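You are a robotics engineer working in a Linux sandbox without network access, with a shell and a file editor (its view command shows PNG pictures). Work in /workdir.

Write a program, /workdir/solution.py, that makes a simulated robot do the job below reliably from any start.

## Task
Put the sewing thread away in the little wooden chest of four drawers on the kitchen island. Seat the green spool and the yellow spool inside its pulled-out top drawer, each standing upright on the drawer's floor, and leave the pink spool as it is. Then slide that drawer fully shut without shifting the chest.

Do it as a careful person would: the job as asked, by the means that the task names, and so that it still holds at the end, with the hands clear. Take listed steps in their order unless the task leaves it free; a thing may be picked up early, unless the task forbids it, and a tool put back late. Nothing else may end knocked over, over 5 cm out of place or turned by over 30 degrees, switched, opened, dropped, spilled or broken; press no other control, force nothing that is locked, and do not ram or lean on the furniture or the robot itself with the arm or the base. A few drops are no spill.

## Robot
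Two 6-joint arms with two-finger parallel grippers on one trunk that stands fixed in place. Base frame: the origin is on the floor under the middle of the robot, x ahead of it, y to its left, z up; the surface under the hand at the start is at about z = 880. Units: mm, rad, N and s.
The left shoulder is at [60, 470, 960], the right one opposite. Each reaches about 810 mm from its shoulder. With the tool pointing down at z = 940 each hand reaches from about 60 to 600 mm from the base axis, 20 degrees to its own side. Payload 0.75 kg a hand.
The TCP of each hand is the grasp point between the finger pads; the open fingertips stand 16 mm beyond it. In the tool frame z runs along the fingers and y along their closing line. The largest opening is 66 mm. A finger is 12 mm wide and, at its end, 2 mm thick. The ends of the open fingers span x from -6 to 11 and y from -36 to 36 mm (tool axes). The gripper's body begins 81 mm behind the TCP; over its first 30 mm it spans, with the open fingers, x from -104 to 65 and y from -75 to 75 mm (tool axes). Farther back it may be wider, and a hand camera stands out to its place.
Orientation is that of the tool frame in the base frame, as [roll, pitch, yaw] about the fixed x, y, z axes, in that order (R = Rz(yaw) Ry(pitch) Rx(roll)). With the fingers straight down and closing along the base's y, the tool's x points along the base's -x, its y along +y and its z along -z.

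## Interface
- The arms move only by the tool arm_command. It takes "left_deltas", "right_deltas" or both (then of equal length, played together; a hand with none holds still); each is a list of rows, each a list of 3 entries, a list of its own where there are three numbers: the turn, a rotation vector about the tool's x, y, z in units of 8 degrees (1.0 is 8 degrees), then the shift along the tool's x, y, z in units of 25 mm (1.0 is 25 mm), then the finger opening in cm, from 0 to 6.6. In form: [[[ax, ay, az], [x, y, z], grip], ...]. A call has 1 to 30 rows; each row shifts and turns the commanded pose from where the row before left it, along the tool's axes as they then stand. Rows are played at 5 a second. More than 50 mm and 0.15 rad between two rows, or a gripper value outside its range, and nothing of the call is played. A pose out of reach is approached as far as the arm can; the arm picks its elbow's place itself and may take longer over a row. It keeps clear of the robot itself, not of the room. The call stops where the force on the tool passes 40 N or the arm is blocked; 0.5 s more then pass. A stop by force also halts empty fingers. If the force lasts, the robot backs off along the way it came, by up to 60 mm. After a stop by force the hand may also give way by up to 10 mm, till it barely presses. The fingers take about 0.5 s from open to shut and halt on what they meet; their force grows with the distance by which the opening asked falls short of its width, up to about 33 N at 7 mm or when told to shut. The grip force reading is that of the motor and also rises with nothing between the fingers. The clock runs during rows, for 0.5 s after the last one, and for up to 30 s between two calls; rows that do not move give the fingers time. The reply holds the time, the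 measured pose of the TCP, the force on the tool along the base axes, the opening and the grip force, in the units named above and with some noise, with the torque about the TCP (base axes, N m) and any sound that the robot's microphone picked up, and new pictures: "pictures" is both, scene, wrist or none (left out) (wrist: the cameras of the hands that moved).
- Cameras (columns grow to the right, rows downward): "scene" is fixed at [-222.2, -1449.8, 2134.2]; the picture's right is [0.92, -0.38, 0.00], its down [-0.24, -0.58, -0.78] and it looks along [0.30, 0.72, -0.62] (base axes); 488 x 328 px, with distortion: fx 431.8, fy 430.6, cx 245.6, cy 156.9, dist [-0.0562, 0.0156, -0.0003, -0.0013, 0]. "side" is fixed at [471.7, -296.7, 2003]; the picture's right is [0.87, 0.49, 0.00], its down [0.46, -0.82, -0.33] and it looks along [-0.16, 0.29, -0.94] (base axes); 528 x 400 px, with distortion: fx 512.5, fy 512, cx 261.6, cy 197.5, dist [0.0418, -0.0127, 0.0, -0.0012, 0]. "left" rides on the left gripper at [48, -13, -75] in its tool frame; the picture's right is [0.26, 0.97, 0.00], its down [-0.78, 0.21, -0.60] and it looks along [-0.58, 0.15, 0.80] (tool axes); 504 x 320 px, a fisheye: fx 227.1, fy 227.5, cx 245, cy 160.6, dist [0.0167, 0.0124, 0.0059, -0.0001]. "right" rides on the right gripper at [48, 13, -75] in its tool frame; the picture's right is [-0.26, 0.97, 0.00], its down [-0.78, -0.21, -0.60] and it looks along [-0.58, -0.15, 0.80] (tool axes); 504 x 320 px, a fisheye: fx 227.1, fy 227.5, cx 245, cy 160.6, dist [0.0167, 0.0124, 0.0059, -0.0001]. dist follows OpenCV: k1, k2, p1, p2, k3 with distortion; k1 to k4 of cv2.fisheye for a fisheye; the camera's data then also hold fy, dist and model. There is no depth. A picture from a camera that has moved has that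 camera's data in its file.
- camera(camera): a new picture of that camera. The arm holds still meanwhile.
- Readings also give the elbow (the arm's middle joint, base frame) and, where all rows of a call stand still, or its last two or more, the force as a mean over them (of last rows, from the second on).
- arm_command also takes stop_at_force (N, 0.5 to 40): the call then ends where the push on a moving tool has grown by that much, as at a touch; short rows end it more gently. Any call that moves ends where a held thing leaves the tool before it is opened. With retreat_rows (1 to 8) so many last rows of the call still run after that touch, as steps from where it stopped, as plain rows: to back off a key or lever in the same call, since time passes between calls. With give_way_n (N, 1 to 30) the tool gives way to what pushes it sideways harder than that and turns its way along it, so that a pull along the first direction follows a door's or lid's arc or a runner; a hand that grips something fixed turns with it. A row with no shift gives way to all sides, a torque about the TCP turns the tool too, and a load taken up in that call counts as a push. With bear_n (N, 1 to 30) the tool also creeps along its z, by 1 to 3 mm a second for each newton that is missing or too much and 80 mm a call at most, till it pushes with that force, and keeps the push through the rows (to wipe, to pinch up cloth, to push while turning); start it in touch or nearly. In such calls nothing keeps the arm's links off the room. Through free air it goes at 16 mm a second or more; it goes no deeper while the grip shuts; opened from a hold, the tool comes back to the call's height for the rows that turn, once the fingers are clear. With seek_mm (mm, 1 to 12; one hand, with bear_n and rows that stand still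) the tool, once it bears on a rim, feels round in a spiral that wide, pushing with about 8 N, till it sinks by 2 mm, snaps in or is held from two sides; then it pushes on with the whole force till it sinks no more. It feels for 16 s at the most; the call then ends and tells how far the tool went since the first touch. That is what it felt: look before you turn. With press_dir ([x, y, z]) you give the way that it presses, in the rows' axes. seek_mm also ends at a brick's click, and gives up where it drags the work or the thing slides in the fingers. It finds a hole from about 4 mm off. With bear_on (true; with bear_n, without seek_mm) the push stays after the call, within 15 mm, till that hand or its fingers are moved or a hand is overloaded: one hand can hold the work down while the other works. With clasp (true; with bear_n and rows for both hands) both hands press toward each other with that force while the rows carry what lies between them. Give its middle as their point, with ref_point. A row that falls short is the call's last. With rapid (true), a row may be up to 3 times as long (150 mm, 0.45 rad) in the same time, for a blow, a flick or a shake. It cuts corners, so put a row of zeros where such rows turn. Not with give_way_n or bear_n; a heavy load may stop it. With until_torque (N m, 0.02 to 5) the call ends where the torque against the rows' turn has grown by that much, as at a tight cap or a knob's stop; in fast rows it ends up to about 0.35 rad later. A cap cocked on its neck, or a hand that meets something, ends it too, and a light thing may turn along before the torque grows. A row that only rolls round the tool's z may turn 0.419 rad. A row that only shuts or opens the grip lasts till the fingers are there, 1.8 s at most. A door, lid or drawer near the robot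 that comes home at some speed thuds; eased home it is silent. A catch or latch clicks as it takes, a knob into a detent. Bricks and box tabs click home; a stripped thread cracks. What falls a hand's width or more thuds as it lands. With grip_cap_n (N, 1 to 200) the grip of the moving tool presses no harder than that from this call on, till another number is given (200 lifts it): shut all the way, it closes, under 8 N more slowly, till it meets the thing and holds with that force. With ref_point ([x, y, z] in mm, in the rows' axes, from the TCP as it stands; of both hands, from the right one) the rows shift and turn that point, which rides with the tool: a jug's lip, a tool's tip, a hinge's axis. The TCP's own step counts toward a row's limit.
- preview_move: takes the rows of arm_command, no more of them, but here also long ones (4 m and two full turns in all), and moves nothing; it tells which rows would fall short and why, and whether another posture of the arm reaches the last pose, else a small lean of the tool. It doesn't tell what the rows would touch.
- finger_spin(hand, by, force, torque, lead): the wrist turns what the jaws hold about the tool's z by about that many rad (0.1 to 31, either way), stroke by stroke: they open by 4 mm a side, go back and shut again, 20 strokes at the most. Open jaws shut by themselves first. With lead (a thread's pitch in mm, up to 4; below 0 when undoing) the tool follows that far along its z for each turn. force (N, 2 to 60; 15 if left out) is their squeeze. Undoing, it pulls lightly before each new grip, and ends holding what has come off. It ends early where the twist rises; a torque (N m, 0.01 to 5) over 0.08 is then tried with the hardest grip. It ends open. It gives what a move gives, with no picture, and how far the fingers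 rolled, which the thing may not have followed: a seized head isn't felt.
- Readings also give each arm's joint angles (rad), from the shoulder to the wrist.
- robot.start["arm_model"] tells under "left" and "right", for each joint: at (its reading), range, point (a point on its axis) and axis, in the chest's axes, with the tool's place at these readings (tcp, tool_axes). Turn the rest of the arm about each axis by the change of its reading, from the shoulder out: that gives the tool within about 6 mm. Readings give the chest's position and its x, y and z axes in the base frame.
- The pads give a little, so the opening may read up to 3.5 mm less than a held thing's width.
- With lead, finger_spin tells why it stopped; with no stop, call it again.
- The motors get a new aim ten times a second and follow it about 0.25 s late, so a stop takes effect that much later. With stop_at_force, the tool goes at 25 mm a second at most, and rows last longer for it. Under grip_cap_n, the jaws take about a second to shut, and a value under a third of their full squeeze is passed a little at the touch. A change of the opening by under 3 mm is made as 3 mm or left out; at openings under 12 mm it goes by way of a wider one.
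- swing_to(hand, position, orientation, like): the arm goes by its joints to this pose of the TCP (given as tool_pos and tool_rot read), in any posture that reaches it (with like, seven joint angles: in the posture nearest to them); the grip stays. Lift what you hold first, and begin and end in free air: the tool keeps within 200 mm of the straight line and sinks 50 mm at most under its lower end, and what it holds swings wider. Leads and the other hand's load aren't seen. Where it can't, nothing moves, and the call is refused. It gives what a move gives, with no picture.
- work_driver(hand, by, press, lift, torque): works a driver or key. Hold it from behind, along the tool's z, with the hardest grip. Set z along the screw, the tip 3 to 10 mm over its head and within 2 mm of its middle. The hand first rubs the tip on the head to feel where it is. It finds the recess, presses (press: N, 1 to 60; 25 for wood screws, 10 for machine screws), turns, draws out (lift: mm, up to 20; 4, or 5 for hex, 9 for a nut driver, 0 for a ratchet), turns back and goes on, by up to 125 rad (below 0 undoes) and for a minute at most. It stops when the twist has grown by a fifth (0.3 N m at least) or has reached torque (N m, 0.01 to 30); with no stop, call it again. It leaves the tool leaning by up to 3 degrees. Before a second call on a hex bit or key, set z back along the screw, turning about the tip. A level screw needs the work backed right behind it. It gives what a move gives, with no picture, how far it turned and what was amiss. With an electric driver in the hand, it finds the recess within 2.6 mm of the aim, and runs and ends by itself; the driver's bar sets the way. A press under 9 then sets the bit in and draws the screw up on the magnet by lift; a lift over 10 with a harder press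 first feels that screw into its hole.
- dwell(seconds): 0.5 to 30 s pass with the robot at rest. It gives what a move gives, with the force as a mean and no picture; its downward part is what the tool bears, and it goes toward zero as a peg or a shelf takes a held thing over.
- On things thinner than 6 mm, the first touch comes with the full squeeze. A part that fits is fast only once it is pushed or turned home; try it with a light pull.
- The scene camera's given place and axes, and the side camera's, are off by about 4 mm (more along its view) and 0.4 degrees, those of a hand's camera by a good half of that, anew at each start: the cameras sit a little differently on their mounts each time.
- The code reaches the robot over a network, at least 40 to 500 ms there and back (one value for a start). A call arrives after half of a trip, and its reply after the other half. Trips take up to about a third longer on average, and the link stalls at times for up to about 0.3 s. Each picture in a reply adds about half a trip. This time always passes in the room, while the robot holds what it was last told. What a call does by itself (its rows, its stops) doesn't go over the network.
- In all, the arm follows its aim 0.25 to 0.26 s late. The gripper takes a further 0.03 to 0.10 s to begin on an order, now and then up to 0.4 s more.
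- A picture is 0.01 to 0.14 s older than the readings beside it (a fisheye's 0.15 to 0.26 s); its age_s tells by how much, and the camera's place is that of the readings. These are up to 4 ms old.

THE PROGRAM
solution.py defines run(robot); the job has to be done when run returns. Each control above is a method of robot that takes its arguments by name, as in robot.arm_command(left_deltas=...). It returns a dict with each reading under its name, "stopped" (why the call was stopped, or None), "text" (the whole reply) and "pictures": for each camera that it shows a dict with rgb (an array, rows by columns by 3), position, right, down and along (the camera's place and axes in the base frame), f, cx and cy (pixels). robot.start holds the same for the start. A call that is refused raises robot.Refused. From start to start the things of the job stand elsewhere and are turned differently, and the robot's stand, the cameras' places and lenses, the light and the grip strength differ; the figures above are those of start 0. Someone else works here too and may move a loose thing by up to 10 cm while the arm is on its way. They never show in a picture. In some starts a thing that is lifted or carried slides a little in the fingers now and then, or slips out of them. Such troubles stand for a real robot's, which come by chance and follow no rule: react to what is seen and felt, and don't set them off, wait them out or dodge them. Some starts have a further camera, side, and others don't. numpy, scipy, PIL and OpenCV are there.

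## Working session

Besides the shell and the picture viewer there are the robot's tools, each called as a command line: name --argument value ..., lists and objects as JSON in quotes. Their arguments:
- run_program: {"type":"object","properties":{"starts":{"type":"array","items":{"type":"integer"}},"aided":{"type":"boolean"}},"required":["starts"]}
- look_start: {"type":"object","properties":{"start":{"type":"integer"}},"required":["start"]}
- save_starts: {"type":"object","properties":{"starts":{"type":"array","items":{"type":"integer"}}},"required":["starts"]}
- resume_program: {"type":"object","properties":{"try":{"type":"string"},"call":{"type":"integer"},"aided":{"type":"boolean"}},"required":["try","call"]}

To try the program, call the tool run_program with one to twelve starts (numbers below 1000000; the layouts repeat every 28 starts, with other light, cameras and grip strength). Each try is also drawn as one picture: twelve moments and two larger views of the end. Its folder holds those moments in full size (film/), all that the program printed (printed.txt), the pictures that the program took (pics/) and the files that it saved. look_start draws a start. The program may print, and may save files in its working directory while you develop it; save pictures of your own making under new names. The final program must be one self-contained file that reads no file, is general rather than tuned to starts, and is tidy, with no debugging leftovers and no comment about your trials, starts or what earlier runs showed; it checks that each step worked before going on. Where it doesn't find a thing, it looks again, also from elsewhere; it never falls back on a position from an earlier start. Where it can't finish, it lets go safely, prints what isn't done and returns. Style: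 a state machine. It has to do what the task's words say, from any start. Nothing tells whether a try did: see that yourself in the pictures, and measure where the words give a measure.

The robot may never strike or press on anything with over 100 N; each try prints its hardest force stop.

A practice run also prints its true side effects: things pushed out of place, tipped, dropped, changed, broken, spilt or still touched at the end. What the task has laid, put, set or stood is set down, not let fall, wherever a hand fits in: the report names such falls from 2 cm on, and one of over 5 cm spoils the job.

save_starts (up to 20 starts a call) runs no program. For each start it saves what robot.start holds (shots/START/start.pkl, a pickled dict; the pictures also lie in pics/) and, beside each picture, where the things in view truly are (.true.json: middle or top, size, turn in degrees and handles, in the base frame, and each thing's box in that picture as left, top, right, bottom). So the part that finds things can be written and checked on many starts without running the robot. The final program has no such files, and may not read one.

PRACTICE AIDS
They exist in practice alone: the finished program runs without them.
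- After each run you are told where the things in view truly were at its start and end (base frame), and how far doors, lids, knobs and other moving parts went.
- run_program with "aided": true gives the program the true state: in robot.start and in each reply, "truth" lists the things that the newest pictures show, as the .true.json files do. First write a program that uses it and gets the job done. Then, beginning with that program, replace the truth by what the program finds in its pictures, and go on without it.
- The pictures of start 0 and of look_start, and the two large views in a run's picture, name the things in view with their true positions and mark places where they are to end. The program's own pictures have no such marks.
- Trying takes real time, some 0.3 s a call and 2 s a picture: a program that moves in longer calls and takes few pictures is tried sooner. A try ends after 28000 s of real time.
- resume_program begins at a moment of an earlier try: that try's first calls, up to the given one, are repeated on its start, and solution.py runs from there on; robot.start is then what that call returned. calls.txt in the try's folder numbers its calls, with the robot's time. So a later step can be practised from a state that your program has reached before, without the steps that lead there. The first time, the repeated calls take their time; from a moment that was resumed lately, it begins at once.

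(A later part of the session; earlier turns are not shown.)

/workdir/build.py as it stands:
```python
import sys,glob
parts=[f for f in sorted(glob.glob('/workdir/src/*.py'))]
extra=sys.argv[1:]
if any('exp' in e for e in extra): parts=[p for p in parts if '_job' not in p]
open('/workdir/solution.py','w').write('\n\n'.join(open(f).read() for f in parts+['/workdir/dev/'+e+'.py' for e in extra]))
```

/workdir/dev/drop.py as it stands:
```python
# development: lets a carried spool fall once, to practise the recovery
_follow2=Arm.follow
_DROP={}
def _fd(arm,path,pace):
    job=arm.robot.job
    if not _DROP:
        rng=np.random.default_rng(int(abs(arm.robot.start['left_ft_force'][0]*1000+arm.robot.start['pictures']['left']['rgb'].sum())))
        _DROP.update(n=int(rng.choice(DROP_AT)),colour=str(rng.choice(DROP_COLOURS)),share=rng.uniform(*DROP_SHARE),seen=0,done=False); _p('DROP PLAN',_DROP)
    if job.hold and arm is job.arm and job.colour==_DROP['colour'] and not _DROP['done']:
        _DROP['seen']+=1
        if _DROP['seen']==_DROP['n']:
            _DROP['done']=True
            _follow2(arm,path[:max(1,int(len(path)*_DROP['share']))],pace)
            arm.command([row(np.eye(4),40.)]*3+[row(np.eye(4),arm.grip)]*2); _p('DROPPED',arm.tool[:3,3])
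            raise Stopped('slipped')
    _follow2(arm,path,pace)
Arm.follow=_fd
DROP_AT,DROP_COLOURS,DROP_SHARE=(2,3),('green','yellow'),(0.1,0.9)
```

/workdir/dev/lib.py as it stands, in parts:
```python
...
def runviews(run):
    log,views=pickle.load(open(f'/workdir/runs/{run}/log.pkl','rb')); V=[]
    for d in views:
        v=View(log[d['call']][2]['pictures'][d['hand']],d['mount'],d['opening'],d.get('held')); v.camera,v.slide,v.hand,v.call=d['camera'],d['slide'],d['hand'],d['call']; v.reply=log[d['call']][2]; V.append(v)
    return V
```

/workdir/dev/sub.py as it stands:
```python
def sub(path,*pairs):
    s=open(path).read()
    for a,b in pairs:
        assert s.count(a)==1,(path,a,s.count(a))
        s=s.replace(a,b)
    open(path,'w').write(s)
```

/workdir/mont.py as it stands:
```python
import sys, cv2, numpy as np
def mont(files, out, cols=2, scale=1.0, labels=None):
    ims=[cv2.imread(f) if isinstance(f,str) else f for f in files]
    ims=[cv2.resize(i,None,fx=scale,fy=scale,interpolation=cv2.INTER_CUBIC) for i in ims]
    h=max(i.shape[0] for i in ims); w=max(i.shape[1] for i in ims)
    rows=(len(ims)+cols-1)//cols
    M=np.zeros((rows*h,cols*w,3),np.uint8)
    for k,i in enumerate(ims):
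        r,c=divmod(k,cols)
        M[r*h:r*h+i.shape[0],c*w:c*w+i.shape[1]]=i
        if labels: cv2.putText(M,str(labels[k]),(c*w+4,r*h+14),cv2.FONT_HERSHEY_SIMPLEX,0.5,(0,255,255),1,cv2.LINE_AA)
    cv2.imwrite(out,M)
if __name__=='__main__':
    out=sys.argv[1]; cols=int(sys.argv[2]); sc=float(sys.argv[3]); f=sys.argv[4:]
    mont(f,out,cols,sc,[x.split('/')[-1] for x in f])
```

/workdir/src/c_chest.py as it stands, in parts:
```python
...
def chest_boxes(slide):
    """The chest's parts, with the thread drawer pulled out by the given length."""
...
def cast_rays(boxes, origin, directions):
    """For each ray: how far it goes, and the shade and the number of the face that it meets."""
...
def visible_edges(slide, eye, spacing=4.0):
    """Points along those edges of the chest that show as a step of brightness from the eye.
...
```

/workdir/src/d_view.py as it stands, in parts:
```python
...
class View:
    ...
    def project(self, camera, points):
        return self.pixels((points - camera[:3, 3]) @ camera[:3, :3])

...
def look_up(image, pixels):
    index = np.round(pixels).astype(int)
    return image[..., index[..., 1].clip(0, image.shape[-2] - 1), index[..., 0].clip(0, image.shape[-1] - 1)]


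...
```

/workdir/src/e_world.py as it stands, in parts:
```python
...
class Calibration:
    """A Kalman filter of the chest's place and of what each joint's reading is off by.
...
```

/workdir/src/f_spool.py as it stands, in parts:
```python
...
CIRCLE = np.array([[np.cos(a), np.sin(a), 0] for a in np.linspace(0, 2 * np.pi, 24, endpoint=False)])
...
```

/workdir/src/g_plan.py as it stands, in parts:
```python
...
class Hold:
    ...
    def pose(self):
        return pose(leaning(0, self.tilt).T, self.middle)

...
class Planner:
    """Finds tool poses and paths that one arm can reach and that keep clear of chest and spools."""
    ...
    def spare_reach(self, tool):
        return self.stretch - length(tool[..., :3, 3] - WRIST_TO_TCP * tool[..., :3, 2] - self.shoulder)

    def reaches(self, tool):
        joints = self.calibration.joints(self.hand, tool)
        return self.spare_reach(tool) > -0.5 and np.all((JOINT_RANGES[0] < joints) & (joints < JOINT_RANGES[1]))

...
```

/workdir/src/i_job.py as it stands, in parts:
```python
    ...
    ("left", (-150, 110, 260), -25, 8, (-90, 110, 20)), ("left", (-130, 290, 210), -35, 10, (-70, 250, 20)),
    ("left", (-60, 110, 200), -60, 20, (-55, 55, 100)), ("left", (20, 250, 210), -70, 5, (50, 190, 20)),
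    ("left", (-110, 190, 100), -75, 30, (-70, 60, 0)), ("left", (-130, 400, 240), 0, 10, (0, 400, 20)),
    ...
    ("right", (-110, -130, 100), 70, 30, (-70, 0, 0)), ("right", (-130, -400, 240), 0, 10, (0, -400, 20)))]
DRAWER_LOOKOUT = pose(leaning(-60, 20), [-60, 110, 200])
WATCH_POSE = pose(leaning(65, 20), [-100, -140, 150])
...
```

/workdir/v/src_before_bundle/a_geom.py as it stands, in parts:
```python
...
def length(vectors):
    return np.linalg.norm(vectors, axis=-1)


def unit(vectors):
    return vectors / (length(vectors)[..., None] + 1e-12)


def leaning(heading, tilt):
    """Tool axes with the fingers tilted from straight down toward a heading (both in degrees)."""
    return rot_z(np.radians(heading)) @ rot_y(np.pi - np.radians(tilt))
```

run_program --starts '[3028,3010,3011,3012,3013,3014,3015,3016]'

```text
start 3028: the program ran to its end; ended at 145 s after 90 calls; force stops 0; side effects: none; picture: runs/018_start3028/film.png
truly, at the start (base frame, mm): thread spool middle [370.0, -247.0, 901.0], turned -137.0 degrees; thread spool middle [339.0, 210.0, 901.0], turned -21.0 degrees; thread drawer middle [357.0, 0.0, 976.0], slid to 112.0 (shut 0.0, open 112.0); thread spool middle [421.0, 8.0, 981.0], turned -180.0 degrees; buttons drawer middle [469.0, -100.0, 976.0], slid to 0.0 (shut 0.0, open 112.0); coins drawer middle [469.0, -100.0, 911.0], slid to 0.0 (shut 0.0, open 112.0); little sewing chest middle [500.0, -50.0, 953.0], turned -90.0 degrees; pegs drawer middle [469.0, 0.0, 911.0], slid to 0.0 (shut 0.0, open 112.0); ice dish middle [400.0, 350.0, 898.0], turned 90.0 degrees; seasoning top drawer middle [388.0, 170.0, 729.0], slid to 0.0 (shut 0.0, open 276.0); tableware top drawer middle [390.0, -270.0, 748.0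], slid to 0.0 (shut 0.0, open 276.0); white radish piece middle [400.0, 500.0, 930.0], turned 90.0 degrees
truly, at the end (base frame, mm): thread spool middle [486.0, 9.0, 981.0], turned -127.0 degrees; thread spool middle [453.0, 0.0, 981.0], turned 29.0 degrees; thread drawer middle [469.0, 0.0, 976.0], slid to 0.0 (shut 0.0, open 112.0); ice dish middle [400.0, 350.0, 898.0], turned 90.0 degrees; white radish piece middle [400.0, 500.0, 930.0], turned 90.0 degrees; vacuum pump middle [388.0, 650.0, 1039.0], slid to -0.0 (shut 0.0, open 34.0); buttons drawer middle [469.0, -100.0, 976.0], slid to 0.0 (shut 0.0, open 112.0); vacuum keeper lid middle [402.0, 650.0, 975.0], turned to -0.0 degrees (shut 0.0, open 100.0); tableware top drawer middle [390.0, -270.0, 748.0], slid to 0.0 (shut 0.0, open 276.0); coins drawer middle [469.0, -100.0, 911.0], slid to 0.0 (shut 0.0, open 112.0); pegs drawer middle [469.0, 0.0, 911.0], slid to 0.0 (shut 0.0, open 112.0); thread spool middle [533.0, 8.0, 981.0], turned 180.0 degrees
truly, parts that move: thread drawer slides from 0 (shut) to 112 (open) mm: 112 at the start, -0 to 112 on the way, 0 at the end; buttons drawer slides from 0 (shut) to 112 (open) mm: 0 at the start, 0 to 0 on the way, 0 at the end; coins drawer slides from 0 (shut) to 112 (open) mm: 0 at the start, 0 to 0 on the way, 0 at the end; pegs drawer slides from 0 (shut) to 112 (open) mm: 0 at the start, 0 to 0 on the way, 0 at the end; seasoning top drawer slides from 0 (shut) to 276 (open) mm: 0 at the start, 0 to 0 on the way, 0 at the end; tableware top drawer slides from 0 (shut) to 276 (open) mm: 0 at the start, 0 to 0 on the way, 0 at the end; tableware second drawer slides from 0 (shut) to 276 (open) mm: 0 at the start, 0 to 0 on the way, 0 at the end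; vacuum keeper lid turns from 0 (shut) to 100 (open) degrees: -0 at the start, -0 to -0 on the way, -0 at the end
Done: both spools stand in the drawer, and it is shut.
surv reac gras carr set_ rele veri reac gras carr set_ rele veri insp meet push ease ease ease with fini

start 3010: the program ran to its end; ended at 155 s after 88 calls; force stops 0; side effects: none; picture: runs/018_start3010/film.png
truly, at the start (base frame, mm): thread spool middle [344.0, -367.0, 901.0], turned -130.0 degrees; thread spool middle [386.0, 196.0, 901.0], turned -116.0 degrees; thread drawer middle [357.0, 0.0, 976.0], slid to 112.0 (shut 0.0, open 112.0); thread spool middle [421.0, 8.0, 981.0], turned -180.0 degrees; buttons drawer middle [469.0, -100.0, 976.0], slid to 0.0 (shut 0.0, open 112.0); coins drawer middle [469.0, -100.0, 911.0], slid to 0.0 (shut 0.0, open 112.0); little sewing chest middle [500.0, -50.0, 953.0], turned -90.0 degrees; pegs drawer middle [469.0, 0.0, 911.0], slid to 0.0 (shut 0.0, open 112.0); ice dish middle [400.0, 350.0, 898.0], turned 90.0 degrees; seasoning top drawer middle [388.0, 170.0, 729.0], slid to 0.0 (shut 0.0, open 276.0); tableware top drawer middle [390.0, -270.0, 748.0], slid to 0.0 (shut 0.0, open 276.0); white radish piece middle [400.0, 500.0, 930.0], turned 90.0 degrees; lettuce heart middle [644.0, -227.0, 898.0], turned 83.0 degrees; noodle bowl middle [645.0, -250.0, 921.0], turned 90.0 degrees
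truly, at the end (base frame, mm): thread spool middle [486.0, 10.0, 981.0], turned -101.0 degrees; thread spool middle [451.0, 0.0, 981.0], turned -77.0 degrees; thread drawer middle [469.0, 0.0, 976.0], slid to 0.0 (shut 0.0, open 112.0); ice dish middle [400.0, 350.0, 898.0], turned 90.0 degrees; white radish piece middle [400.0, 500.0, 930.0], turned 90.0 degrees; vacuum pump middle [388.0, 650.0, 1039.0], slid to -0.0 (shut 0.0, open 34.0); buttons drawer middle [469.0, -100.0, 976.0], slid to 0.0 (shut 0.0, open 112.0); vacuum keeper lid middle [402.0, 650.0, 975.0], turned to -0.0 degrees (shut 0.0, open 100.0); tableware top drawer middle [390.0, -270.0, 748.0], slid to 0.0 (shut 0.0, open 276.0); coins drawer middle [469.0, -100.0, 911.0], slid to 0.0 (shut 0.0, open 112.0); pegs drawer middle [469.0, 0.0, 911.0], slid to 0.0 (shut 0.0, open 112.0)
truly, parts that move: thread drawer slides from 0 (shut) to 112 (open) mm: 112 at the start, -0 to 112 on the way, 0 at the end; buttons drawer slides from 0 (shut) to 112 (open) mm: 0 at the start, 0 to 0 on the way, 0 at the end; coins drawer slides from 0 (shut) to 112 (open) mm: 0 at the start, 0 to 0 on the way, 0 at the end; pegs drawer slides from 0 (shut) to 112 (open) mm: 0 at the start, 0 to 0 on the way, 0 at the end; seasoning top drawer slides from 0 (shut) to 276 (open) mm: 0 at the start, 0 to 0 on the way, 0 at the end; tableware top drawer slides from 0 (shut) to 276 (open) mm: 0 at the start, 0 to 0 on the way, 0 at the end; vacuum pump slides from 0 (shut) to 34 (open) mm: -0 at the start, -0 to -0 on the way, -0 at the end; vacuum keeper lid turns from 0 (shut) to 100 (open) degrees: -0 at the start, -0 to -0 on the way, -0 at the end
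Done: both spools stand in the drawer, and it is shut.
surv reac gras carr set_ rele veri reac gras carr set_ rele veri insp meet push ease ease ease with fini

start 3011: the program ran to its end; ended at 225 s after 113 calls; force stops 0; side effects: none; picture: runs/018_start3011/film.png
truly, at the start (base frame, mm): thread spool middle [320.0, -183.0, 901.0], turned 144.0 degrees; thread drawer top [381.0, 100.0, 959.0], turned -90.0 degrees; thread spool middle [368.0, 233.0, 901.0], turned -35.0 degrees; thread drawer middle [357.0, 100.0, 976.0], slid to 112.0 (shut 0.0, open 112.0); thread spool middle [421.0, 108.0, 981.0], turned 180.0 degrees; buttons drawer middle [469.0, 0.0, 976.0], slid to 0.0 (shut 0.0, open 112.0); button middle [493.0, 0.0, 962.0], turned -180.0 degrees; coins drawer middle [469.0, 0.0, 911.0], slid to 0.0 (shut 0.0, open 112.0); pegs drawer middle [469.0, 100.0, 911.0], slid to 0.0 (shut 0.0, open 112.0); little sewing chest middle [500.0, 50.0, 953.0], turned -90.0 degrees; ice dish middle [400.0, 450.0, 898.0], turned 90.0 degrees; seasoning top drawer middle [388.0, 270.0, 729.0], slid to 0.0 (shut 0.0, open 276.0); tableware top drawer middle [390.0, -170.0, 748.0], slid to 0.0 (shut 0.0, open 276.0); mandarin half middle [680.0, 238.0, 902.0], turned 90.0 degrees; pickling cucumber middle [671.0, 348.0, 903.0], turned 90.0 degrees; yuzu half middle [680.0, 182.0, 902.0], turned 90.0 degrees
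truly, at the end (base frame, mm): thread spool middle [488.0, 93.0, 981.0], turned -171.0 degrees; thread spool middle [446.0, 100.0, 981.0], turned 55.0 degrees; thread drawer middle [469.0, 100.0, 976.0], slid to 0.0 (shut 0.0, open 112.0); ice dish middle [400.0, 450.0, 898.0], turned 90.0 degrees; white radish piece middle [400.0, 600.0, 930.0], turned 90.0 degrees; vacuum pump middle [388.0, 750.0, 1039.0], slid to -0.0 (shut 0.0, open 34.0); buttons drawer middle [469.0, 0.0, 976.0], slid to 0.0 (shut 0.0, open 112.0); vacuum keeper lid middle [403.0, 750.0, 975.0], turned to -0.0 degrees (shut 0.0, open 100.0); tableware top drawer middle [390.0, -170.0, 748.0], slid to 0.0 (shut 0.0, open 276.0); coins drawer middle [469.0, 0.0, 911.0], slid to 0.0 (shut 0.0, open 112.0); pegs drawer middle [469.0, 100.0, 911.0], slid to 0.0 (shut 0.0, open 112.0)
truly, parts that move: thread drawer slides from 0 (shut) to 112 (open) mm: 112 at the start, -0 to 112 on the way, 0 at the end; buttons drawer slides from 0 (shut) to 112 (open) mm: 0 at the start, 0 to 0 on the way, 0 at the end; coins drawer slides from 0 (shut) to 112 (open) mm: 0 at the start, 0 to 0 on the way, 0 at the end; pegs drawer slides from 0 (shut) to 112 (open) mm: 0 at the start, 0 to 0 on the way, 0 at the end; seasoning top drawer slides from 0 (shut) to 276 (open) mm: 0 at the start, 0 to 0 on the way, 0 at the end; tableware top drawer slides from 0 (shut) to 276 (open) mm: 0 at the start, 0 to 0 on the way, 0 at the end; tableware second drawer slides from 0 (shut) to 276 (open) mm: 0 at the start, 0 to 0 on the way, 0 at the end; vacuum pump slides from 0 (shut) to 34 (open) mm: -0 at the start, -0 to -0 on the way, -0 at the end
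Done: both spools stand in the drawer, and it is shut.
surv reac gras carr set_ rele veri reac gras carr set_ rele veri reac gras carr set_ rele veri insp meet push ease ease ease with fini

start 3012: the program ran to its end; ended at 206 s after 120 calls; force stops 0; side effects: none; picture: runs/018_start3012/film.png
truly, at the start (base frame, mm): thread spool middle [449.0, -308.0, 901.0], turned 140.0 degrees; thread drawer top [381.0, 0.0, 959.0], turned -90.0 degrees; thread spool middle [324.0, 46.0, 901.0], turned -1.0 degrees; thread drawer middle [357.0, 0.0, 976.0], slid to 112.0 (shut 0.0, open 112.0); thread spool middle [421.0, 8.0, 981.0], turned -180.0 degrees; buttons drawer middle [469.0, -100.0, 976.0], slid to 0.0 (shut 0.0, open 112.0); pegs drawer middle [469.0, 0.0, 911.0], slid to 0.0 (shut 0.0, open 112.0); coins drawer middle [469.0, -100.0, 911.0], slid to 0.0 (shut 0.0, open 112.0); little sewing chest middle [500.0, -50.0, 953.0], turned -90.0 degrees; ice dish middle [400.0, 350.0, 898.0], turned 90.0 degrees; seasoning top drawer middle [388.0, 170.0, 729.0], slid to 0.0 (shut 0.0, open 276.0); tableware top drawer middle [390.0, -270.0, 748.0], slid to 0.0 (shut 0.0, open 276.0); lettuce heart middle [644.0, -227.0, 898.0], turned 83.0 degrees; noodle bowl middle [645.0, -250.0, 921.0], turned 90.0 degrees; yuzu half middle [680.0, 82.0, 902.0], turned 90.0 degrees; mandarin half middle [680.0, 138.0, 902.0], turned 90.0 degrees
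truly, at the end (base frame, mm): thread spool middle [486.0, 5.0, 981.0], turned 159.0 degrees; thread spool middle [448.0, 2.0, 981.0], turned 110.0 degrees; thread drawer middle [469.0, 0.0, 976.0], slid to -0.0 (shut 0.0, open 112.0); ice dish middle [400.0, 350.0, 898.0], turned 90.0 degrees; white radish piece middle [400.0, 500.0, 930.0], turned 90.0 degrees; vacuum pump middle [388.0, 650.0, 1039.0], slid to -0.0 (shut 0.0, open 34.0); buttons drawer middle [469.0, -100.0, 976.0], slid to 0.0 (shut 0.0, open 112.0); vacuum keeper lid middle [402.0, 650.0, 975.0], turned to -0.0 degrees (shut 0.0, open 100.0); tableware top drawer middle [390.0, -270.0, 748.0], slid to 0.0 (shut 0.0, open 276.0); coins drawer middle [469.0, -100.0, 911.0], slid to 0.0 (shut 0.0, open 112.0); pegs drawer middle [469.0, 0.0, 911.0], slid to 0.0 (shut 0.0, open 112.0); release valve button middle [424.0, 672.0, 981.0], slid to -0.0 (shut 0.0, open 3.0)
truly, parts that move: thread drawer slides from 0 (shut) to 112 (open) mm: 112 at the start, -0 to 112 on the way, -0 at the end; buttons drawer slides from 0 (shut) to 112 (open) mm: 0 at the start, 0 to 0 on the way, 0 at the end; pegs drawer slides from 0 (shut) to 112 (open) mm: 0 at the start, 0 to 0 on the way, 0 at the end; coins drawer slides from 0 (shut) to 112 (open) mm: 0 at the start, 0 to 0 on the way, 0 at the end; seasoning top drawer slides from 0 (shut) to 276 (open) mm: 0 at the start, 0 to 0 on the way, 0 at the end; tableware top drawer slides from 0 (shut) to 276 (open) mm: 0 at the start, 0 to 0 on the way, 0 at the end; tableware second drawer slides from 0 (shut) to 276 (open) mm: 0 at the start, 0 to 0 on the way, 0 at the end; vacuum pump slides from 0 (shut) to 34 (open) mm: -0 at the start, -0 to -0 on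 the way, -0 at the end
Done: both spools stand in the drawer, and it is shut.
surv reac reac reac gras carr set_ rele veri reac gras carr set_ rele veri reac gras carr set_ rele veri insp meet push ease ease ease with fini

start 3013: the program ran to its end; ended at 139 s after 85 calls; force stops 0; side effects: none; picture: runs/018_start3013/film.png
truly, at the start (base frame, mm): thread spool middle [340.0, -330.0, 901.0], turned 32.0 degrees; thread drawer top [381.0, 0.0, 959.0], turned -90.0 degrees; thread spool middle [394.0, 121.0, 901.0], turned -175.0 degrees; thread drawer middle [357.0, 0.0, 976.0], slid to 112.0 (shut 0.0, open 112.0); thread spool middle [421.0, 8.0, 981.0], turned 180.0 degrees; buttons drawer middle [469.0, -100.0, 976.0], slid to 0.0 (shut 0.0, open 112.0); coins drawer middle [469.0, -100.0, 911.0], slid to 0.0 (shut 0.0, open 112.0); little sewing chest middle [500.0, -50.0, 953.0], turned -90.0 degrees; pegs drawer middle [469.0, 0.0, 911.0], slid to 0.0 (shut 0.0, open 112.0); ice dish middle [400.0, 350.0, 898.0], turned 90.0 degrees; tableware top drawer middle [390.0, -270.0, 748.0], slid to 0.0 (shut 0.0, open 276.0); noodle bowl middle [645.0, -250.0, 921.0], turned 90.0 degrees; lettuce heart middle [644.0, -227.0, 898.0], turned 83.0 degrees; seasoning top drawer middle [388.0, 170.0, 729.0], slid to 0.0 (shut 0.0, open 276.0); lettuce heart middle [644.0, -262.0, 899.0], turned 89.0 degrees; yuzu half middle [680.0, 82.0, 902.0], turned 90.0 degrees
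truly, at the end (base frame, mm): thread spool middle [484.0, 3.0, 981.0], turned 52.0 degrees; thread spool middle [448.0, -1.0, 981.0], turned -124.0 degrees; thread drawer middle [469.0, 0.0, 976.0], slid to -0.0 (shut 0.0, open 112.0); ice dish middle [400.0, 350.0, 898.0], turned 90.0 degrees; white radish piece middle [400.0, 500.0, 930.0], turned 90.0 degrees; vacuum pump middle [388.0, 650.0, 1039.0], slid to -0.0 (shut 0.0, open 34.0); buttons drawer middle [469.0, -100.0, 976.0], slid to 0.0 (shut 0.0, open 112.0); vacuum keeper lid middle [403.0, 650.0, 975.0], turned to -0.0 degrees (shut 0.0, open 100.0); tableware top drawer middle [390.0, -270.0, 748.0], slid to 0.0 (shut 0.0, open 276.0); coins drawer middle [469.0, -100.0, 911.0], slid to 0.0 (shut 0.0, open 112.0); pegs drawer middle [469.0, 0.0, 911.0], slid to 0.0 (shut 0.0, open 112.0); thread spool middle [533.0, 8.0, 981.0], turned 180.0 degrees
truly, parts that move: thread drawer slides from 0 (shut) to 112 (open) mm: 112 at the start, -0 to 112 on the way, -0 at the end; buttons drawer slides from 0 (shut) to 112 (open) mm: 0 at the start, 0 to 0 on the way, 0 at the end; coins drawer slides from 0 (shut) to 112 (open) mm: 0 at the start, 0 to 0 on the way, 0 at the end; pegs drawer slides from 0 (shut) to 112 (open) mm: 0 at the start, 0 to 0 on the way, 0 at the end; tableware top drawer slides from 0 (shut) to 276 (open) mm: 0 at the start, 0 to 0 on the way, 0 at the end; seasoning top drawer slides from 0 (shut) to 276 (open) mm: 0 at the start, 0 to 0 on the way, 0 at the end; tableware second drawer slides from 0 (shut) to 276 (open) mm: 0 at the start, 0 to 0 on the way, 0 at the end; vacuum keeper lid turns from 0 (shut) to 100 (open) degrees: -0 at the start, -0 to -0 on the way, -0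 at the end
Done: both spools stand in the drawer, and it is shut.
surv reac gras carr set_ rele veri reac gras carr set_ rele veri insp meet push ease ease ease with fini

start 3014: the program ran to its end; ended at 145 s after 83 calls; force stops 0; side effects: none; picture: runs/018_start3014/film.png
truly, at the start (base frame, mm): thread spool middle [488.0, -181.0, 901.0], turned -47.0 degrees; thread drawer top [381.0, 50.0, 959.0], turned -90.0 degrees; thread spool middle [386.0, 221.0, 901.0], turned -116.0 degrees; thread drawer middle [357.0, 50.0, 976.0], slid to 112.0 (shut 0.0, open 112.0); thread spool middle [421.0, 58.0, 981.0], turned 180.0 degrees; pegs drawer middle [469.0, 50.0, 911.0], slid to 0.0 (shut 0.0, open 112.0); buttons drawer middle [469.0, -50.0, 976.0], slid to 0.0 (shut 0.0, open 112.0); little sewing chest middle [500.0, 0.0, 953.0], turned -90.0 degrees; coins drawer middle [469.0, -50.0, 911.0], slid to 0.0 (shut 0.0, open 112.0); ice dish middle [400.0, 400.0, 898.0], turned 90.0 degrees; takoyaki dumpling middle [618.0, -664.0, 898.0], turned 92.0 degrees; takoyaki dumpling middle [625.0, -713.0, 901.0], turned 94.0 degrees; takoyaki dumpling middle [634.0, -749.0, 900.0], turned 88.0 degrees; oblong plate middle [630.0, -730.0, 888.0], turned 90.0 degrees; tea top drawer middle [388.0, -660.0, 729.0], slid to 0.0 (shut 0.0, open 276.0); takoyaki dumpling middle [634.0, -803.0, 901.0], turned 89.0 degrees
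truly, at the end (base frame, mm): thread spool middle [481.0, 58.0, 981.0], turned -38.0 degrees; thread drawer top [493.0, 50.0, 959.0], turned -90.0 degrees; thread spool middle [444.0, 50.0, 981.0], turned -76.0 degrees; thread drawer middle [469.0, 50.0, 976.0], slid to 0.0 (shut 0.0, open 112.0); ice dish middle [400.0, 400.0, 898.0], turned 90.0 degrees; white radish piece middle [400.0, 550.0, 930.0], turned 90.0 degrees; vacuum pump middle [388.0, 700.0, 1039.0], slid to -0.0 (shut 0.0, open 34.0); buttons drawer middle [469.0, -50.0, 976.0], slid to 0.0 (shut 0.0, open 112.0); vacuum keeper lid middle [403.0, 700.0, 975.0], turned to -0.0 degrees (shut 0.0, open 100.0); tableware top drawer middle [390.0, -220.0, 748.0], slid to 0.0 (shut 0.0, open 276.0); coins drawer middle [469.0, -50.0, 911.0], slid to 0.0 (shut 0.0, open 112.0); pegs drawer middle [469.0, 50.0, 911.0], slid to 0.0 (shut 0.0, open 112.0)
truly, parts that move: thread drawer slides from 0 (shut) to 112 (open) mm: 112 at the start, -0 to 112 on the way, 0 at the end; pegs drawer slides from 0 (shut) to 112 (open) mm: 0 at the start, 0 to 0 on the way, 0 at the end; buttons drawer slides from 0 (shut) to 112 (open) mm: 0 at the start, 0 to 0 on the way, 0 at the end; coins drawer slides from 0 (shut) to 112 (open) mm: 0 at the start, 0 to 0 on the way, 0 at the end; tea top drawer slides from 0 (shut) to 276 (open) mm: 0 at the start, 0 to 0 on the way, 0 at the end; seasoning top drawer slides from 0 (shut) to 276 (open) mm: 0 at the start, 0 to 0 on the way, 0 at the end; tableware top drawer slides from 0 (shut) to 276 (open) mm: 0 at the start, 0 to 0 on the way, 0 at the end; tableware second drawer slides from 0 (shut) to 276 (open) mm: 0 at the start, 0 to 0 on the way, 0 at the end
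Done: both spools stand in the drawer, and it is shut.
surv reac gras carr set_ rele veri reac gras carr set_ rele veri insp meet push ease ease ease with fini

start 3015: the program ran to its end; ended at 149 s after 89 calls; force stops 0; side effects: none; picture: runs/018_start3015/film.png
truly, at the start (base frame, mm): thread spool middle [343.0, -108.0, 901.0], turned -95.0 degrees; thread drawer top [381.0, 100.0, 959.0], turned -90.0 degrees; thread spool middle [429.0, 265.0, 901.0], turned -58.0 degrees; thread drawer middle [357.0, 100.0, 976.0], slid to 112.0 (shut 0.0, open 112.0); thread spool middle [421.0, 108.0, 981.0], turned 180.0 degrees; buttons drawer middle [469.0, 0.0, 976.0], slid to 0.0 (shut 0.0, open 112.0); ice dish middle [400.0, 450.0, 898.0], turned 90.0 degrees; coins drawer middle [469.0, 0.0, 911.0], slid to 0.0 (shut 0.0, open 112.0); little sewing chest middle [500.0, 50.0, 953.0], turned -90.0 degrees; pegs drawer middle [469.0, 100.0, 911.0], slid to -0.0 (shut 0.0, open 112.0); seasoning top drawer middle [388.0, 270.0, 729.0], slid to 0.0 (shut 0.0, open 276.0); white radish piece middle [400.0, 600.0, 930.0], turned 90.0 degrees; pickling cucumber middle [671.0, 348.0, 903.0], turned 90.0 degrees; mandarin half middle [680.0, 238.0, 902.0], turned 90.0 degrees; pickling cucumber middle [671.0, 394.0, 903.0], turned 82.0 degrees; tableware top drawer middle [390.0, -170.0, 748.0], slid to 0.0 (shut 0.0, open 276.0)
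truly, at the end (base frame, mm): thread spool middle [485.0, 86.0, 981.0], turned -115.0 degrees; thread spool middle [448.0, 100.0, 981.0], turned -27.0 degrees; thread drawer middle [469.0, 100.0, 976.0], slid to 0.0 (shut 0.0, open 112.0); ice dish middle [400.0, 450.0, 898.0], turned 90.0 degrees; white radish piece middle [400.0, 600.0, 930.0], turned 90.0 degrees; vacuum pump middle [388.0, 750.0, 1039.0], slid to -0.0 (shut 0.0, open 34.0); buttons drawer middle [469.0, 0.0, 976.0], slid to 0.0 (shut 0.0, open 112.0); vacuum keeper lid middle [403.0, 750.0, 975.0], turned to -0.0 degrees (shut 0.0, open 100.0); tableware top drawer middle [390.0, -170.0, 748.0], slid to 0.0 (shut 0.0, open 276.0); coins drawer middle [469.0, 0.0, 911.0], slid to 0.0 (shut 0.0, open 112.0); pegs drawer middle [469.0, 100.0, 911.0], slid to 0.0 (shut 0.0, open 112.0); release valve button middle [424.0, 772.0, 981.0], slid to -0.0 (shut 0.0, open 3.0); vacuum keeper middle [400.0, 750.0, 923.0], turned 90.0 degrees; thread spool middle [534.0, 108.0, 981.0], turned 180.0 degrees
truly, parts that move: thread drawer slides from 0 (shut) to 112 (open) mm: 112 at the start, -0 to 112 on the way, 0 at the end; buttons drawer slides from 0 (shut) to 112 (open) mm: 0 at the start, 0 to 0 on the way, 0 at the end; coins drawer slides from 0 (shut) to 112 (open) mm: 0 at the start, 0 to 0 on the way, 0 at the end; pegs drawer slides from 0 (shut) to 112 (open) mm: -0 at the start, -0 to -0 on the way, 0 at the end; seasoning top drawer slides from 0 (shut) to 276 (open) mm: 0 at the start, 0 to 0 on the way, 0 at the end; tableware top drawer slides from 0 (shut) to 276 (open) mm: 0 at the start, 0 to 0 on the way, 0 at the end; tableware second drawer slides from 0 (shut) to 276 (open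) mm: 0 at the start, 0 to 0 on the way, 0 at the end; vacuum pump slides from 0 (shut) to 34 (open) mm: -0 at the start, -0 to -0 on the way, -0 at the end
Done: both spools stand in the drawer, and it is shut.
surv reac gras carr set_ rele veri reac gras carr set_ rele veri insp meet push ease ease ease with fini

start 3016: the program ran to its end; ended at 167 s after 88 calls; force stops 0; side effects: none; picture: runs/018_start3016/film.png
truly, at the start (base frame, mm): thread spool middle [342.0, -141.0, 901.0], turned -97.0 degrees; thread drawer top [381.0, 50.0, 959.0], turned -90.0 degrees; thread spool middle [344.0, 187.0, 901.0], turned 3.0 degrees; thread drawer middle [357.0, 50.0, 976.0], slid to 112.0 (shut 0.0, open 112.0); thread spool middle [421.0, 58.0, 981.0], turned -180.0 degrees; buttons drawer middle [469.0, -50.0, 976.0], slid to 0.0 (shut 0.0, open 112.0); button middle [493.0, -50.0, 962.0], turned -180.0 degrees; ice dish middle [400.0, 400.0, 898.0], turned 90.0 degrees; coins drawer middle [469.0, -50.0, 911.0], slid to 0.0 (shut 0.0, open 112.0); little sewing chest middle [500.0, 0.0, 953.0], turned -90.0 degrees; pegs drawer middle [469.0, 50.0, 911.0], slid to 0.0 (shut 0.0, open 112.0); white radish piece middle [400.0, 550.0, 930.0], turned 90.0 degrees; seasoning top drawer middle [388.0, 220.0, 729.0], slid to 0.0 (shut 0.0, open 276.0); pickling cucumber middle [671.0, 299.0, 903.0], turned 90.0 degrees; tableware top drawer middle [390.0, -220.0, 748.0], slid to 0.0 (shut 0.0, open 276.0); mandarin half middle [680.0, 188.0, 902.0], turned 90.0 degrees
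truly, at the end (base frame, mm): thread spool middle [486.0, 63.0, 981.0], turned -97.0 degrees; thread spool middle [448.0, 51.0, 981.0], turned 82.0 degrees; thread drawer middle [469.0, 50.0, 976.0], slid to 0.0 (shut 0.0, open 112.0); ice dish middle [400.0, 400.0, 898.0], turned 90.0 degrees; white radish piece middle [400.0, 550.0, 930.0], turned 90.0 degrees; vacuum pump middle [388.0, 700.0, 1039.0], slid to -0.0 (shut 0.0, open 34.0); buttons drawer middle [469.0, -50.0, 976.0], slid to 0.0 (shut 0.0, open 112.0); vacuum keeper lid middle [402.0, 700.0, 975.0], turned to -0.0 degrees (shut 0.0, open 100.0); tableware top drawer middle [390.0, -220.0, 748.0], slid to 0.0 (shut 0.0, open 276.0); coins drawer middle [469.0, -50.0, 911.0], slid to 0.0 (shut 0.0, open 112.0); pegs drawer middle [469.0, 50.0, 911.0], slid to 0.0 (shut 0.0, open 112.0); release valve button middle [424.0, 722.0, 981.0], slid to -0.0 (shut 0.0, open 3.0)
truly, parts that move: thread drawer slides from 0 (shut) to 112 (open) mm: 112 at the start, -0 to 112 on the way, 0 at the end; buttons drawer slides from 0 (shut) to 112 (open) mm: 0 at the start, 0 to 0 on the way, 0 at the end; coins drawer slides from 0 (shut) to 112 (open) mm: 0 at the start, 0 to 0 on the way, 0 at the end; pegs drawer slides from 0 (shut) to 112 (open) mm: 0 at the start, 0 to 0 on the way, 0 at the end; seasoning top drawer slides from 0 (shut) to 276 (open) mm: 0 at the start, 0 to 0 on the way, 0 at the end; tableware top drawer slides from 0 (shut) to 276 (open) mm: 0 at the start, 0 to 0 on the way, 0 at the end; vacuum keeper lid turns from 0 (shut) to 100 (open) degrees: -0 at the start, -0 to -0 on the way, -0 at the end; tableware second drawer slides from 0 (shut) to 276 (open) mm: 0 at the start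, 0 to 0 on the way, 0 at the end
Done: both spools stand in the drawer, and it is shut.
surv reac gras carr set_ rele veri reac gras carr set_ rele veri insp meet push ease ease ease with fini
```

```bash
cd /workdir; for r in runs/018*; do echo ${r:9} $(grep -E "plan |place h" $r/trace.txt | sed -E 's/ +/ /g; s/plan (.)[a-z]* tilt /|\1 t/; s/place h/>/; s/ room / r/; s/ spare / s/; s/ worth / w/; s/ None//' | tr -d '\n'); grep -A8 "== inspect" $r/trace.txt | grep -E "bore|pink" | sed -E 's/ +/ /g' | tr -d '\n'; echo; done
```

```text
start3010 |r t25 h20 r12.0 w9.6 > 50 [-48.6 57.7 101. ] r9.9 s44 |l t15 h-40 r12.0 w6.4 > 0 [-81.5 49.7 101. ] r7.8 s8
 bore [-47.1 58.8 101. ] -> [0.3 0.8 0. ] c0.8 bore [-80.8 49.9 101. ] NONE pink [ -0.1 59.3 100.9] 0.62 0.40
start3011 |l t45 h-70 r12.0 (-80, 220) w4.8 > -15 [-80. 220. 21.5] r12.0 s342 |l t15 h-30 r12.0 w9.0 > -40 [-47.1 45.7 101. ] r9.5 s84 |l t0 h-90 r11.5 w8.5 > 0 [-85.2 49.7 101. ] r8.9 s62
 bore [-47.8 45.2 101. ] -> [ 3.6 -1.8 0. ] c0.7 bore [-85.8 49.3 101. ] -> [-0.1 1.7 0. ] c0.4 pink [ 1.3 59.4 100.8] 0.70 0.32
start3012 |r t15 h20 r12.0 w11.0 |r t15 h30 r12.0 w10.9 |r t15 h40 r12.0 w10.9 > 60 [-48.4 53.7 101. ] r10.1 s17 |l t45 h-90 r8.3 (-80, 220) w1.7 > -30 [-80. 220. 21.5] r12.0 s287 |l t10 h-50 r12.0 w6.9 > 0 [-85.8 49.7 101. ] r9.3 s1
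 bore [-49.4 53.8 101. ] -> [2.8 0.9 0. ] c0.8 bore [-87. 50.6 101. ] NONE pink [ 0.7 59.3 100.9] 0.65 0.36
start3013 |r t15 h30 r12.0 w9.3 > 50 [-49.2 53.7 101. ] r9.7 s16 |l t15 h-50 r12.0 w5.6 > 0 [-82.2 49.7 101. ] r6.1 s6
 bore [-48.6 53.3 101. ] -> [-0.1 0.8 0. ] c0.6 bore [-83.9 49. 101. ] NONE pink [ -0.1 58.9 100.9] 0.62 0.39
start3014 |r t25 h40 r12.0 w8.6 > 50 [-47.5 57.7 101. ] r10.0 s3 |l t0 h-40 r12.0 w6.7 > 0 [-87.6 49.7 101. ] r8.2 s22
 bore [-50.9 58.6 101. ] -> [-0.7 -0.8 0. ] c0.7 bore [-87.8 49.7 101. ] -> [0.4 0.8 0. ] c0.4 pink [ 0.4 59. 100.8] 0.59 0.43
start3015 |l t30 h-50 r12.0 w7.1 > -70 [-46.7 33.7 101. ] r7.7 s121 |l t0 h-30 r12.0 w8.7 > 0 [-84.6 49.7 101. ] r9.9 s56
 bore [-46.1 33.4 101. ] -> [-1.8 2.9 0. ] c0.7 bore [-85.9 50. 101. ] -> [1.6 0.8 0. ] c0.5 pink [ 0.8 59. 100.9] 0.59 0.42
start3016 |r t30 h50 r12.0 w6.8 > 50 [-47.5 61.7 101. ] r7.5 s17 |l t0 h-80 r11.7 w8.5 > 0 [-85.6 49.7 101. ] r9.9 s22
 bore [-47.6 62.1 101. ] -> [0.9 0.9 0. ] c0.7 bore [-84.3 51. 101. ] -> [-0.4 -0.1 0. ] c0.4 pink [ 1. 58.1 100.9] 0.77 0.24
start3028 |r t25 h40 r12.0 w9.5 > 50 [-48.5 57.7 101. ] r9.9 s43 |l t15 h-50 r12.0 w6.4 > 0 [-80.1 49.7 101. ] r7.3 s6
 bore [-47.9 59. 101. ] -> [ 1.5 -0.1 0. ] c0.7 bore [-80. 49.7 101. ] -> [0. 0.7 0. ] c0.4 pink [ -0.1 60.2 100.9] 0.63 0.39
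```

View /workdir/runs/018_start3028/film.png

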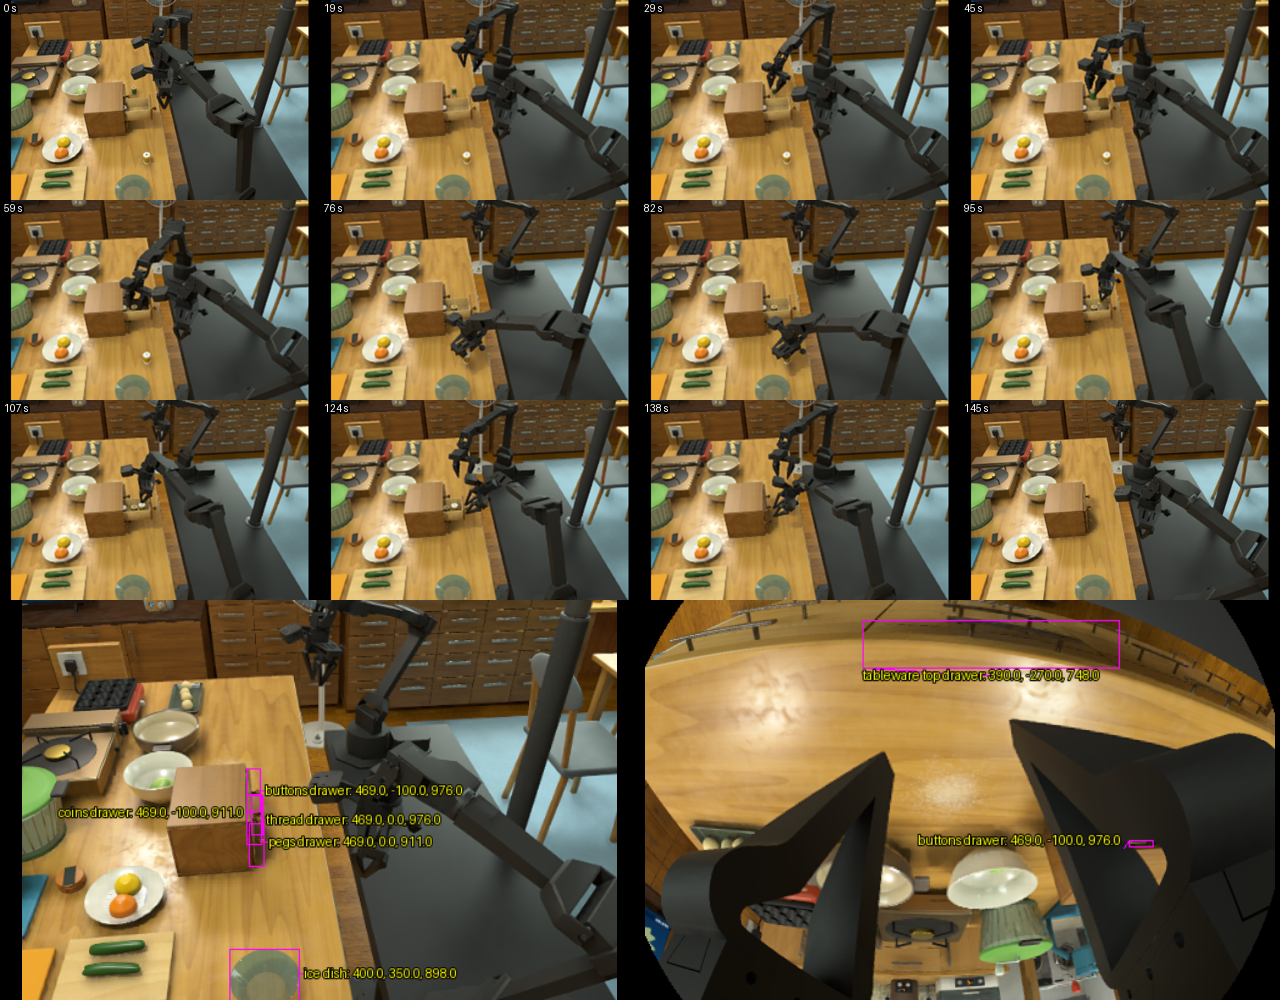

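```bash
cd /workdir; for r in runs/017* runs/018*; do echo ${r:14} $(sed -n '/== inspect/,/== meet/p' $r/trace.txt | grep -E "bore|yellow \[|green \[| v[0-9]" | sed -E 's/ +/ /g; s/bore \[[^]]*\]//; s/-> \[[^]]*\]//' | tr -d '\n'); done; v=$(sed -n '/== inspect/,/== meet/p' runs/018_start3010/trace.txt | grep -oE " v[0-9]+" | tr -d ' v'); w=$(sed -n '/== inspect/,/== meet/p' runs/018_start3012/trace.txt | grep -oE " v[0-9]+" | tr -d ' v'); python3 mont.py v/m.png 2 0.6 runs/018_start3010/fit$v.jpg runs/018_start3012/fit$w.jpg
```

```text
3000 v193 c537 l ok 326/411 s112.4 c0.6 c0.4
3001 v26 c77 l ok 329/412 s112.4 c0.7 NONE yellow [-85.5 50. 100.8] 0.72 0.29
3002 v24 c70 l ok 305/401 s112.2 c0.7 c0.2
3003 v23 c69 l ok 334/405 s112.8 c0.8 NONE yellow [-86.2 50.3 100.9] 0.73 0.28
3004 v25 c74 l ok 340/419 s112.3 c0.7 c0.4
3005 v33 c91 l ok 333/403 s112.3 c0.7 c0.4
3006 v23 c75 l ok 336/414 s112.3 c0.8 c0.5
3007 v23 c67 l ok 321/401 s112.7 c0.7 c0.4
3008 v24 c71 l ok 316/397 s112.6 c0.7 c0.4
3009 v23 c66 l ok 309/408 s112.1 c0.5 c0.3
3010 v23 c68 l ok 356/411 s112.5 c0.8 NONE yellow [-81.4 49.3 100.9] 0.73 0.28
3011 v31 c93 l ok 324/404 s112.3 c0.7 c0.4
3012 v35 c100 l ok 336/393 s112.8 c0.8 NONE yellow [-83.7 52. 100.9] 0.69 0.32
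3013 v22 c65 l ok 320/398 s113.2 c0.6 NONE yellow [-83.2 49.6 100.8] 0.57 0.43
3014 v22 c63 l ok 318/412 s112.6 c0.7 c0.4
3015 v22 c69 l ok 334/409 s111.7 c0.7 c0.5
3016 v23 c68 l ok 347/402 s112.5 c0.7 c0.4
3028 v23 c70 l ok 313/405 s113.4 c0.7 c0.4
```

View /workdir/v/m.png

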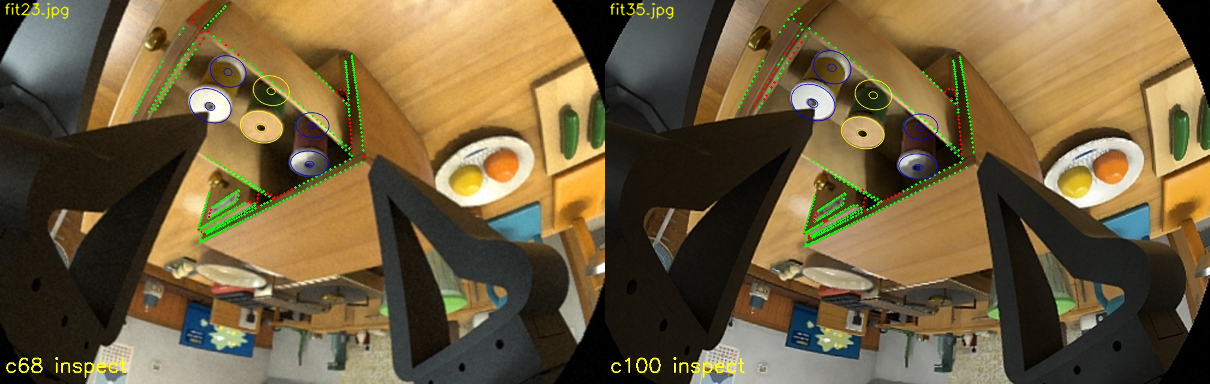

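```bash
cd /workdir/dev; export OMP_NUM_THREADS=1 OPENBLAS_NUM_THREADS=1; python3 - <<'EOF'
from lib import *
V=runviews('018_start3010'); v=V[23]
dist=cv2.distanceTransform(v.free,cv2.DIST_L2,3)
tops=np.concatenate([CIRCLE*12+[x,y,122.5] for x in(-90,-65,-42) for y in(30,50,68)])
mids=np.array([[x,y,101] for x in(-88,-48) for y in(35,50,62)])
res=[]
for h,t,x,y,z in product((-60,-75),(10,20,28),(-75,-60,-45),(110,90,70,50),(185,200)):
    T=pose(leaning(h,t),[x,y,z]); cam=T@v.mount; eye=cam[:3,3]
    c=look_up(dist,v.project(cam,tops)).min()
    if c<8 and (h,t,x,y,z)!=(-60,20,-60,110,200): continue
    e=visible_edges(112,eye); n=(look_up(v.backdrop,v.project(cam,e.points))>0).sum()
    sp=[]
    for o in((420,50),(470,-50),(420,-50)):
        C=Calibration(); C.state[:2]=o; P=Planner(C,'left',[]); sp.append(P.spare_reach(T) if P.reaches(T) else -99)
    vis=(cast_rays(chest_boxes(112),eye,unit(mids-eye))[0]>length(mids-eye)).mean()
    res.append((h,t,x,y,z,round(float(c)),int(n),round(min(sp)),round(length(eye-[-65,50,122])),round(float(-unit(np.array([-65,50,122])-eye)[2]),2),round(vis,2)))
for r in res:
    if r[7]>0 or r[:5]==(-60,20,-60,110,200): print(r)
EOF
```

```text
(-60, 20, -60, 110, 200, 0, 405, 16, 180, 0.73, np.float64(1.0))
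(-60, 28, -75, 90, 200, 15, 417, 39, 169, 0.72, np.float64(1.0))
(-60, 28, -75, 70, 185, 18, 412, 34, 147, 0.73, np.float64(1.0))
(-60, 28, -75, 70, 200, 34, 426, 26, 158, 0.77, np.float64(1.0))
(-60, 28, -75, 50, 185, 37, 410, 20, 137, 0.78, np.float64(1.0))
(-60, 28, -75, 50, 200, 49, 406, 13, 149, 0.82, np.float64(1.0))
(-60, 28, -60, 90, 200, 16, 425, 31, 165, 0.74, np.float64(1.0))
(-60, 28, -60, 70, 185, 21, 416, 26, 141, 0.76, np.float64(1.0))
(-60, 28, -60, 70, 200, 34, 430, 18, 153, 0.8, np.float64(1.0))
(-60, 28, -60, 50, 185, 44, 400, 12, 131, 0.82, np.float64(1.0))
(-60, 28, -60, 50, 200, 56, 398, 5, 143, 0.85, np.float64(1.0))
(-60, 28, -45, 90, 200, 16, 421, 23, 161, 0.76, np.float64(1.0))
(-60, 28, -45, 70, 185, 19, 422, 18, 137, 0.78, np.float64(1.0))
(-60, 28, -45, 70, 200, 35, 417, 10, 149, 0.82, np.float64(1.0))
(-60, 28, -45, 50, 185, 41, 395, 4, 127, 0.84, np.float64(1.0))
(-75, 20, -75, 90, 200, 11, 427, 7, 174, 0.76, np.float64(1.0))
(-75, 20, -75, 70, 185, 13, 418, 2, 150, 0.78, np.float64(1.0))
(-75, 28, -75, 90, 200, 17, 450, 33, 171, 0.71, np.float64(1.0))
(-75, 28, -75, 70, 185, 20, 420, 28, 147, 0.73, np.float64(1.0))
(-75, 28, -75, 70, 200, 31, 429, 20, 158, 0.77, np.float64(1.0))
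(-75, 28, -75, 50, 185, 31, 396, 15, 135, 0.79, np.float64(1.0))
(-75, 28, -75, 50, 200, 46, 399, 7, 147, 0.83, np.float64(1.0))
(-75, 28, -60, 90, 200, 10, 474, 24, 168, 0.73, np.float64(1.0))
(-75, 28, -60, 70, 185, 12, 430, 19, 143, 0.74, np.float64(1.0))
(-75, 28, -60, 70, 200, 28, 436, 12, 155, 0.79, np.float64(1.0))
(-75, 28, -60, 50, 185, 33, 406, 6, 131, 0.81, np.float64(1.0))
(-75, 28, -45, 90, 200, 11, 465, 15, 166, 0.73, np.float64(1.0))
(-75, 28, -45, 70, 185, 13, 421, 10, 141, 0.75, np.float64(1.0))
(-75, 28, -45, 70, 200, 29, 403, 3, 153, 0.8, np.float64(1.0))
```

```bash
cd /workdir; python3 - <<'EOF'
import sys; sys.path.insert(0,'dev')
from sub import sub
sub('src/i_job.py',
('("left", (-60, 110, 200), -60, 20, (-55, 55, 100))','("left", (-70, 70, 200), -60, 28, (-55, 55, 100))'),
('DRAWER_LOOKOUT = pose(leaning(-60, 20), [-60, 110, 200])','DRAWER_LOOKOUT = pose(leaning(-60, 28), [-70, 70, 200])'))
sub('dev/drop.py',('DROP_AT,DROP_COLOURS,DROP_SHARE=(2,3)','DROP_AT,DROP_COLOURS,DROP_SHARE=(1,1,2,3,5)'))
EOF
python3 build.py hook drop; python3 -c "import ast;ast.parse(open('solution.py').read())"
```

```text
(no output)
```

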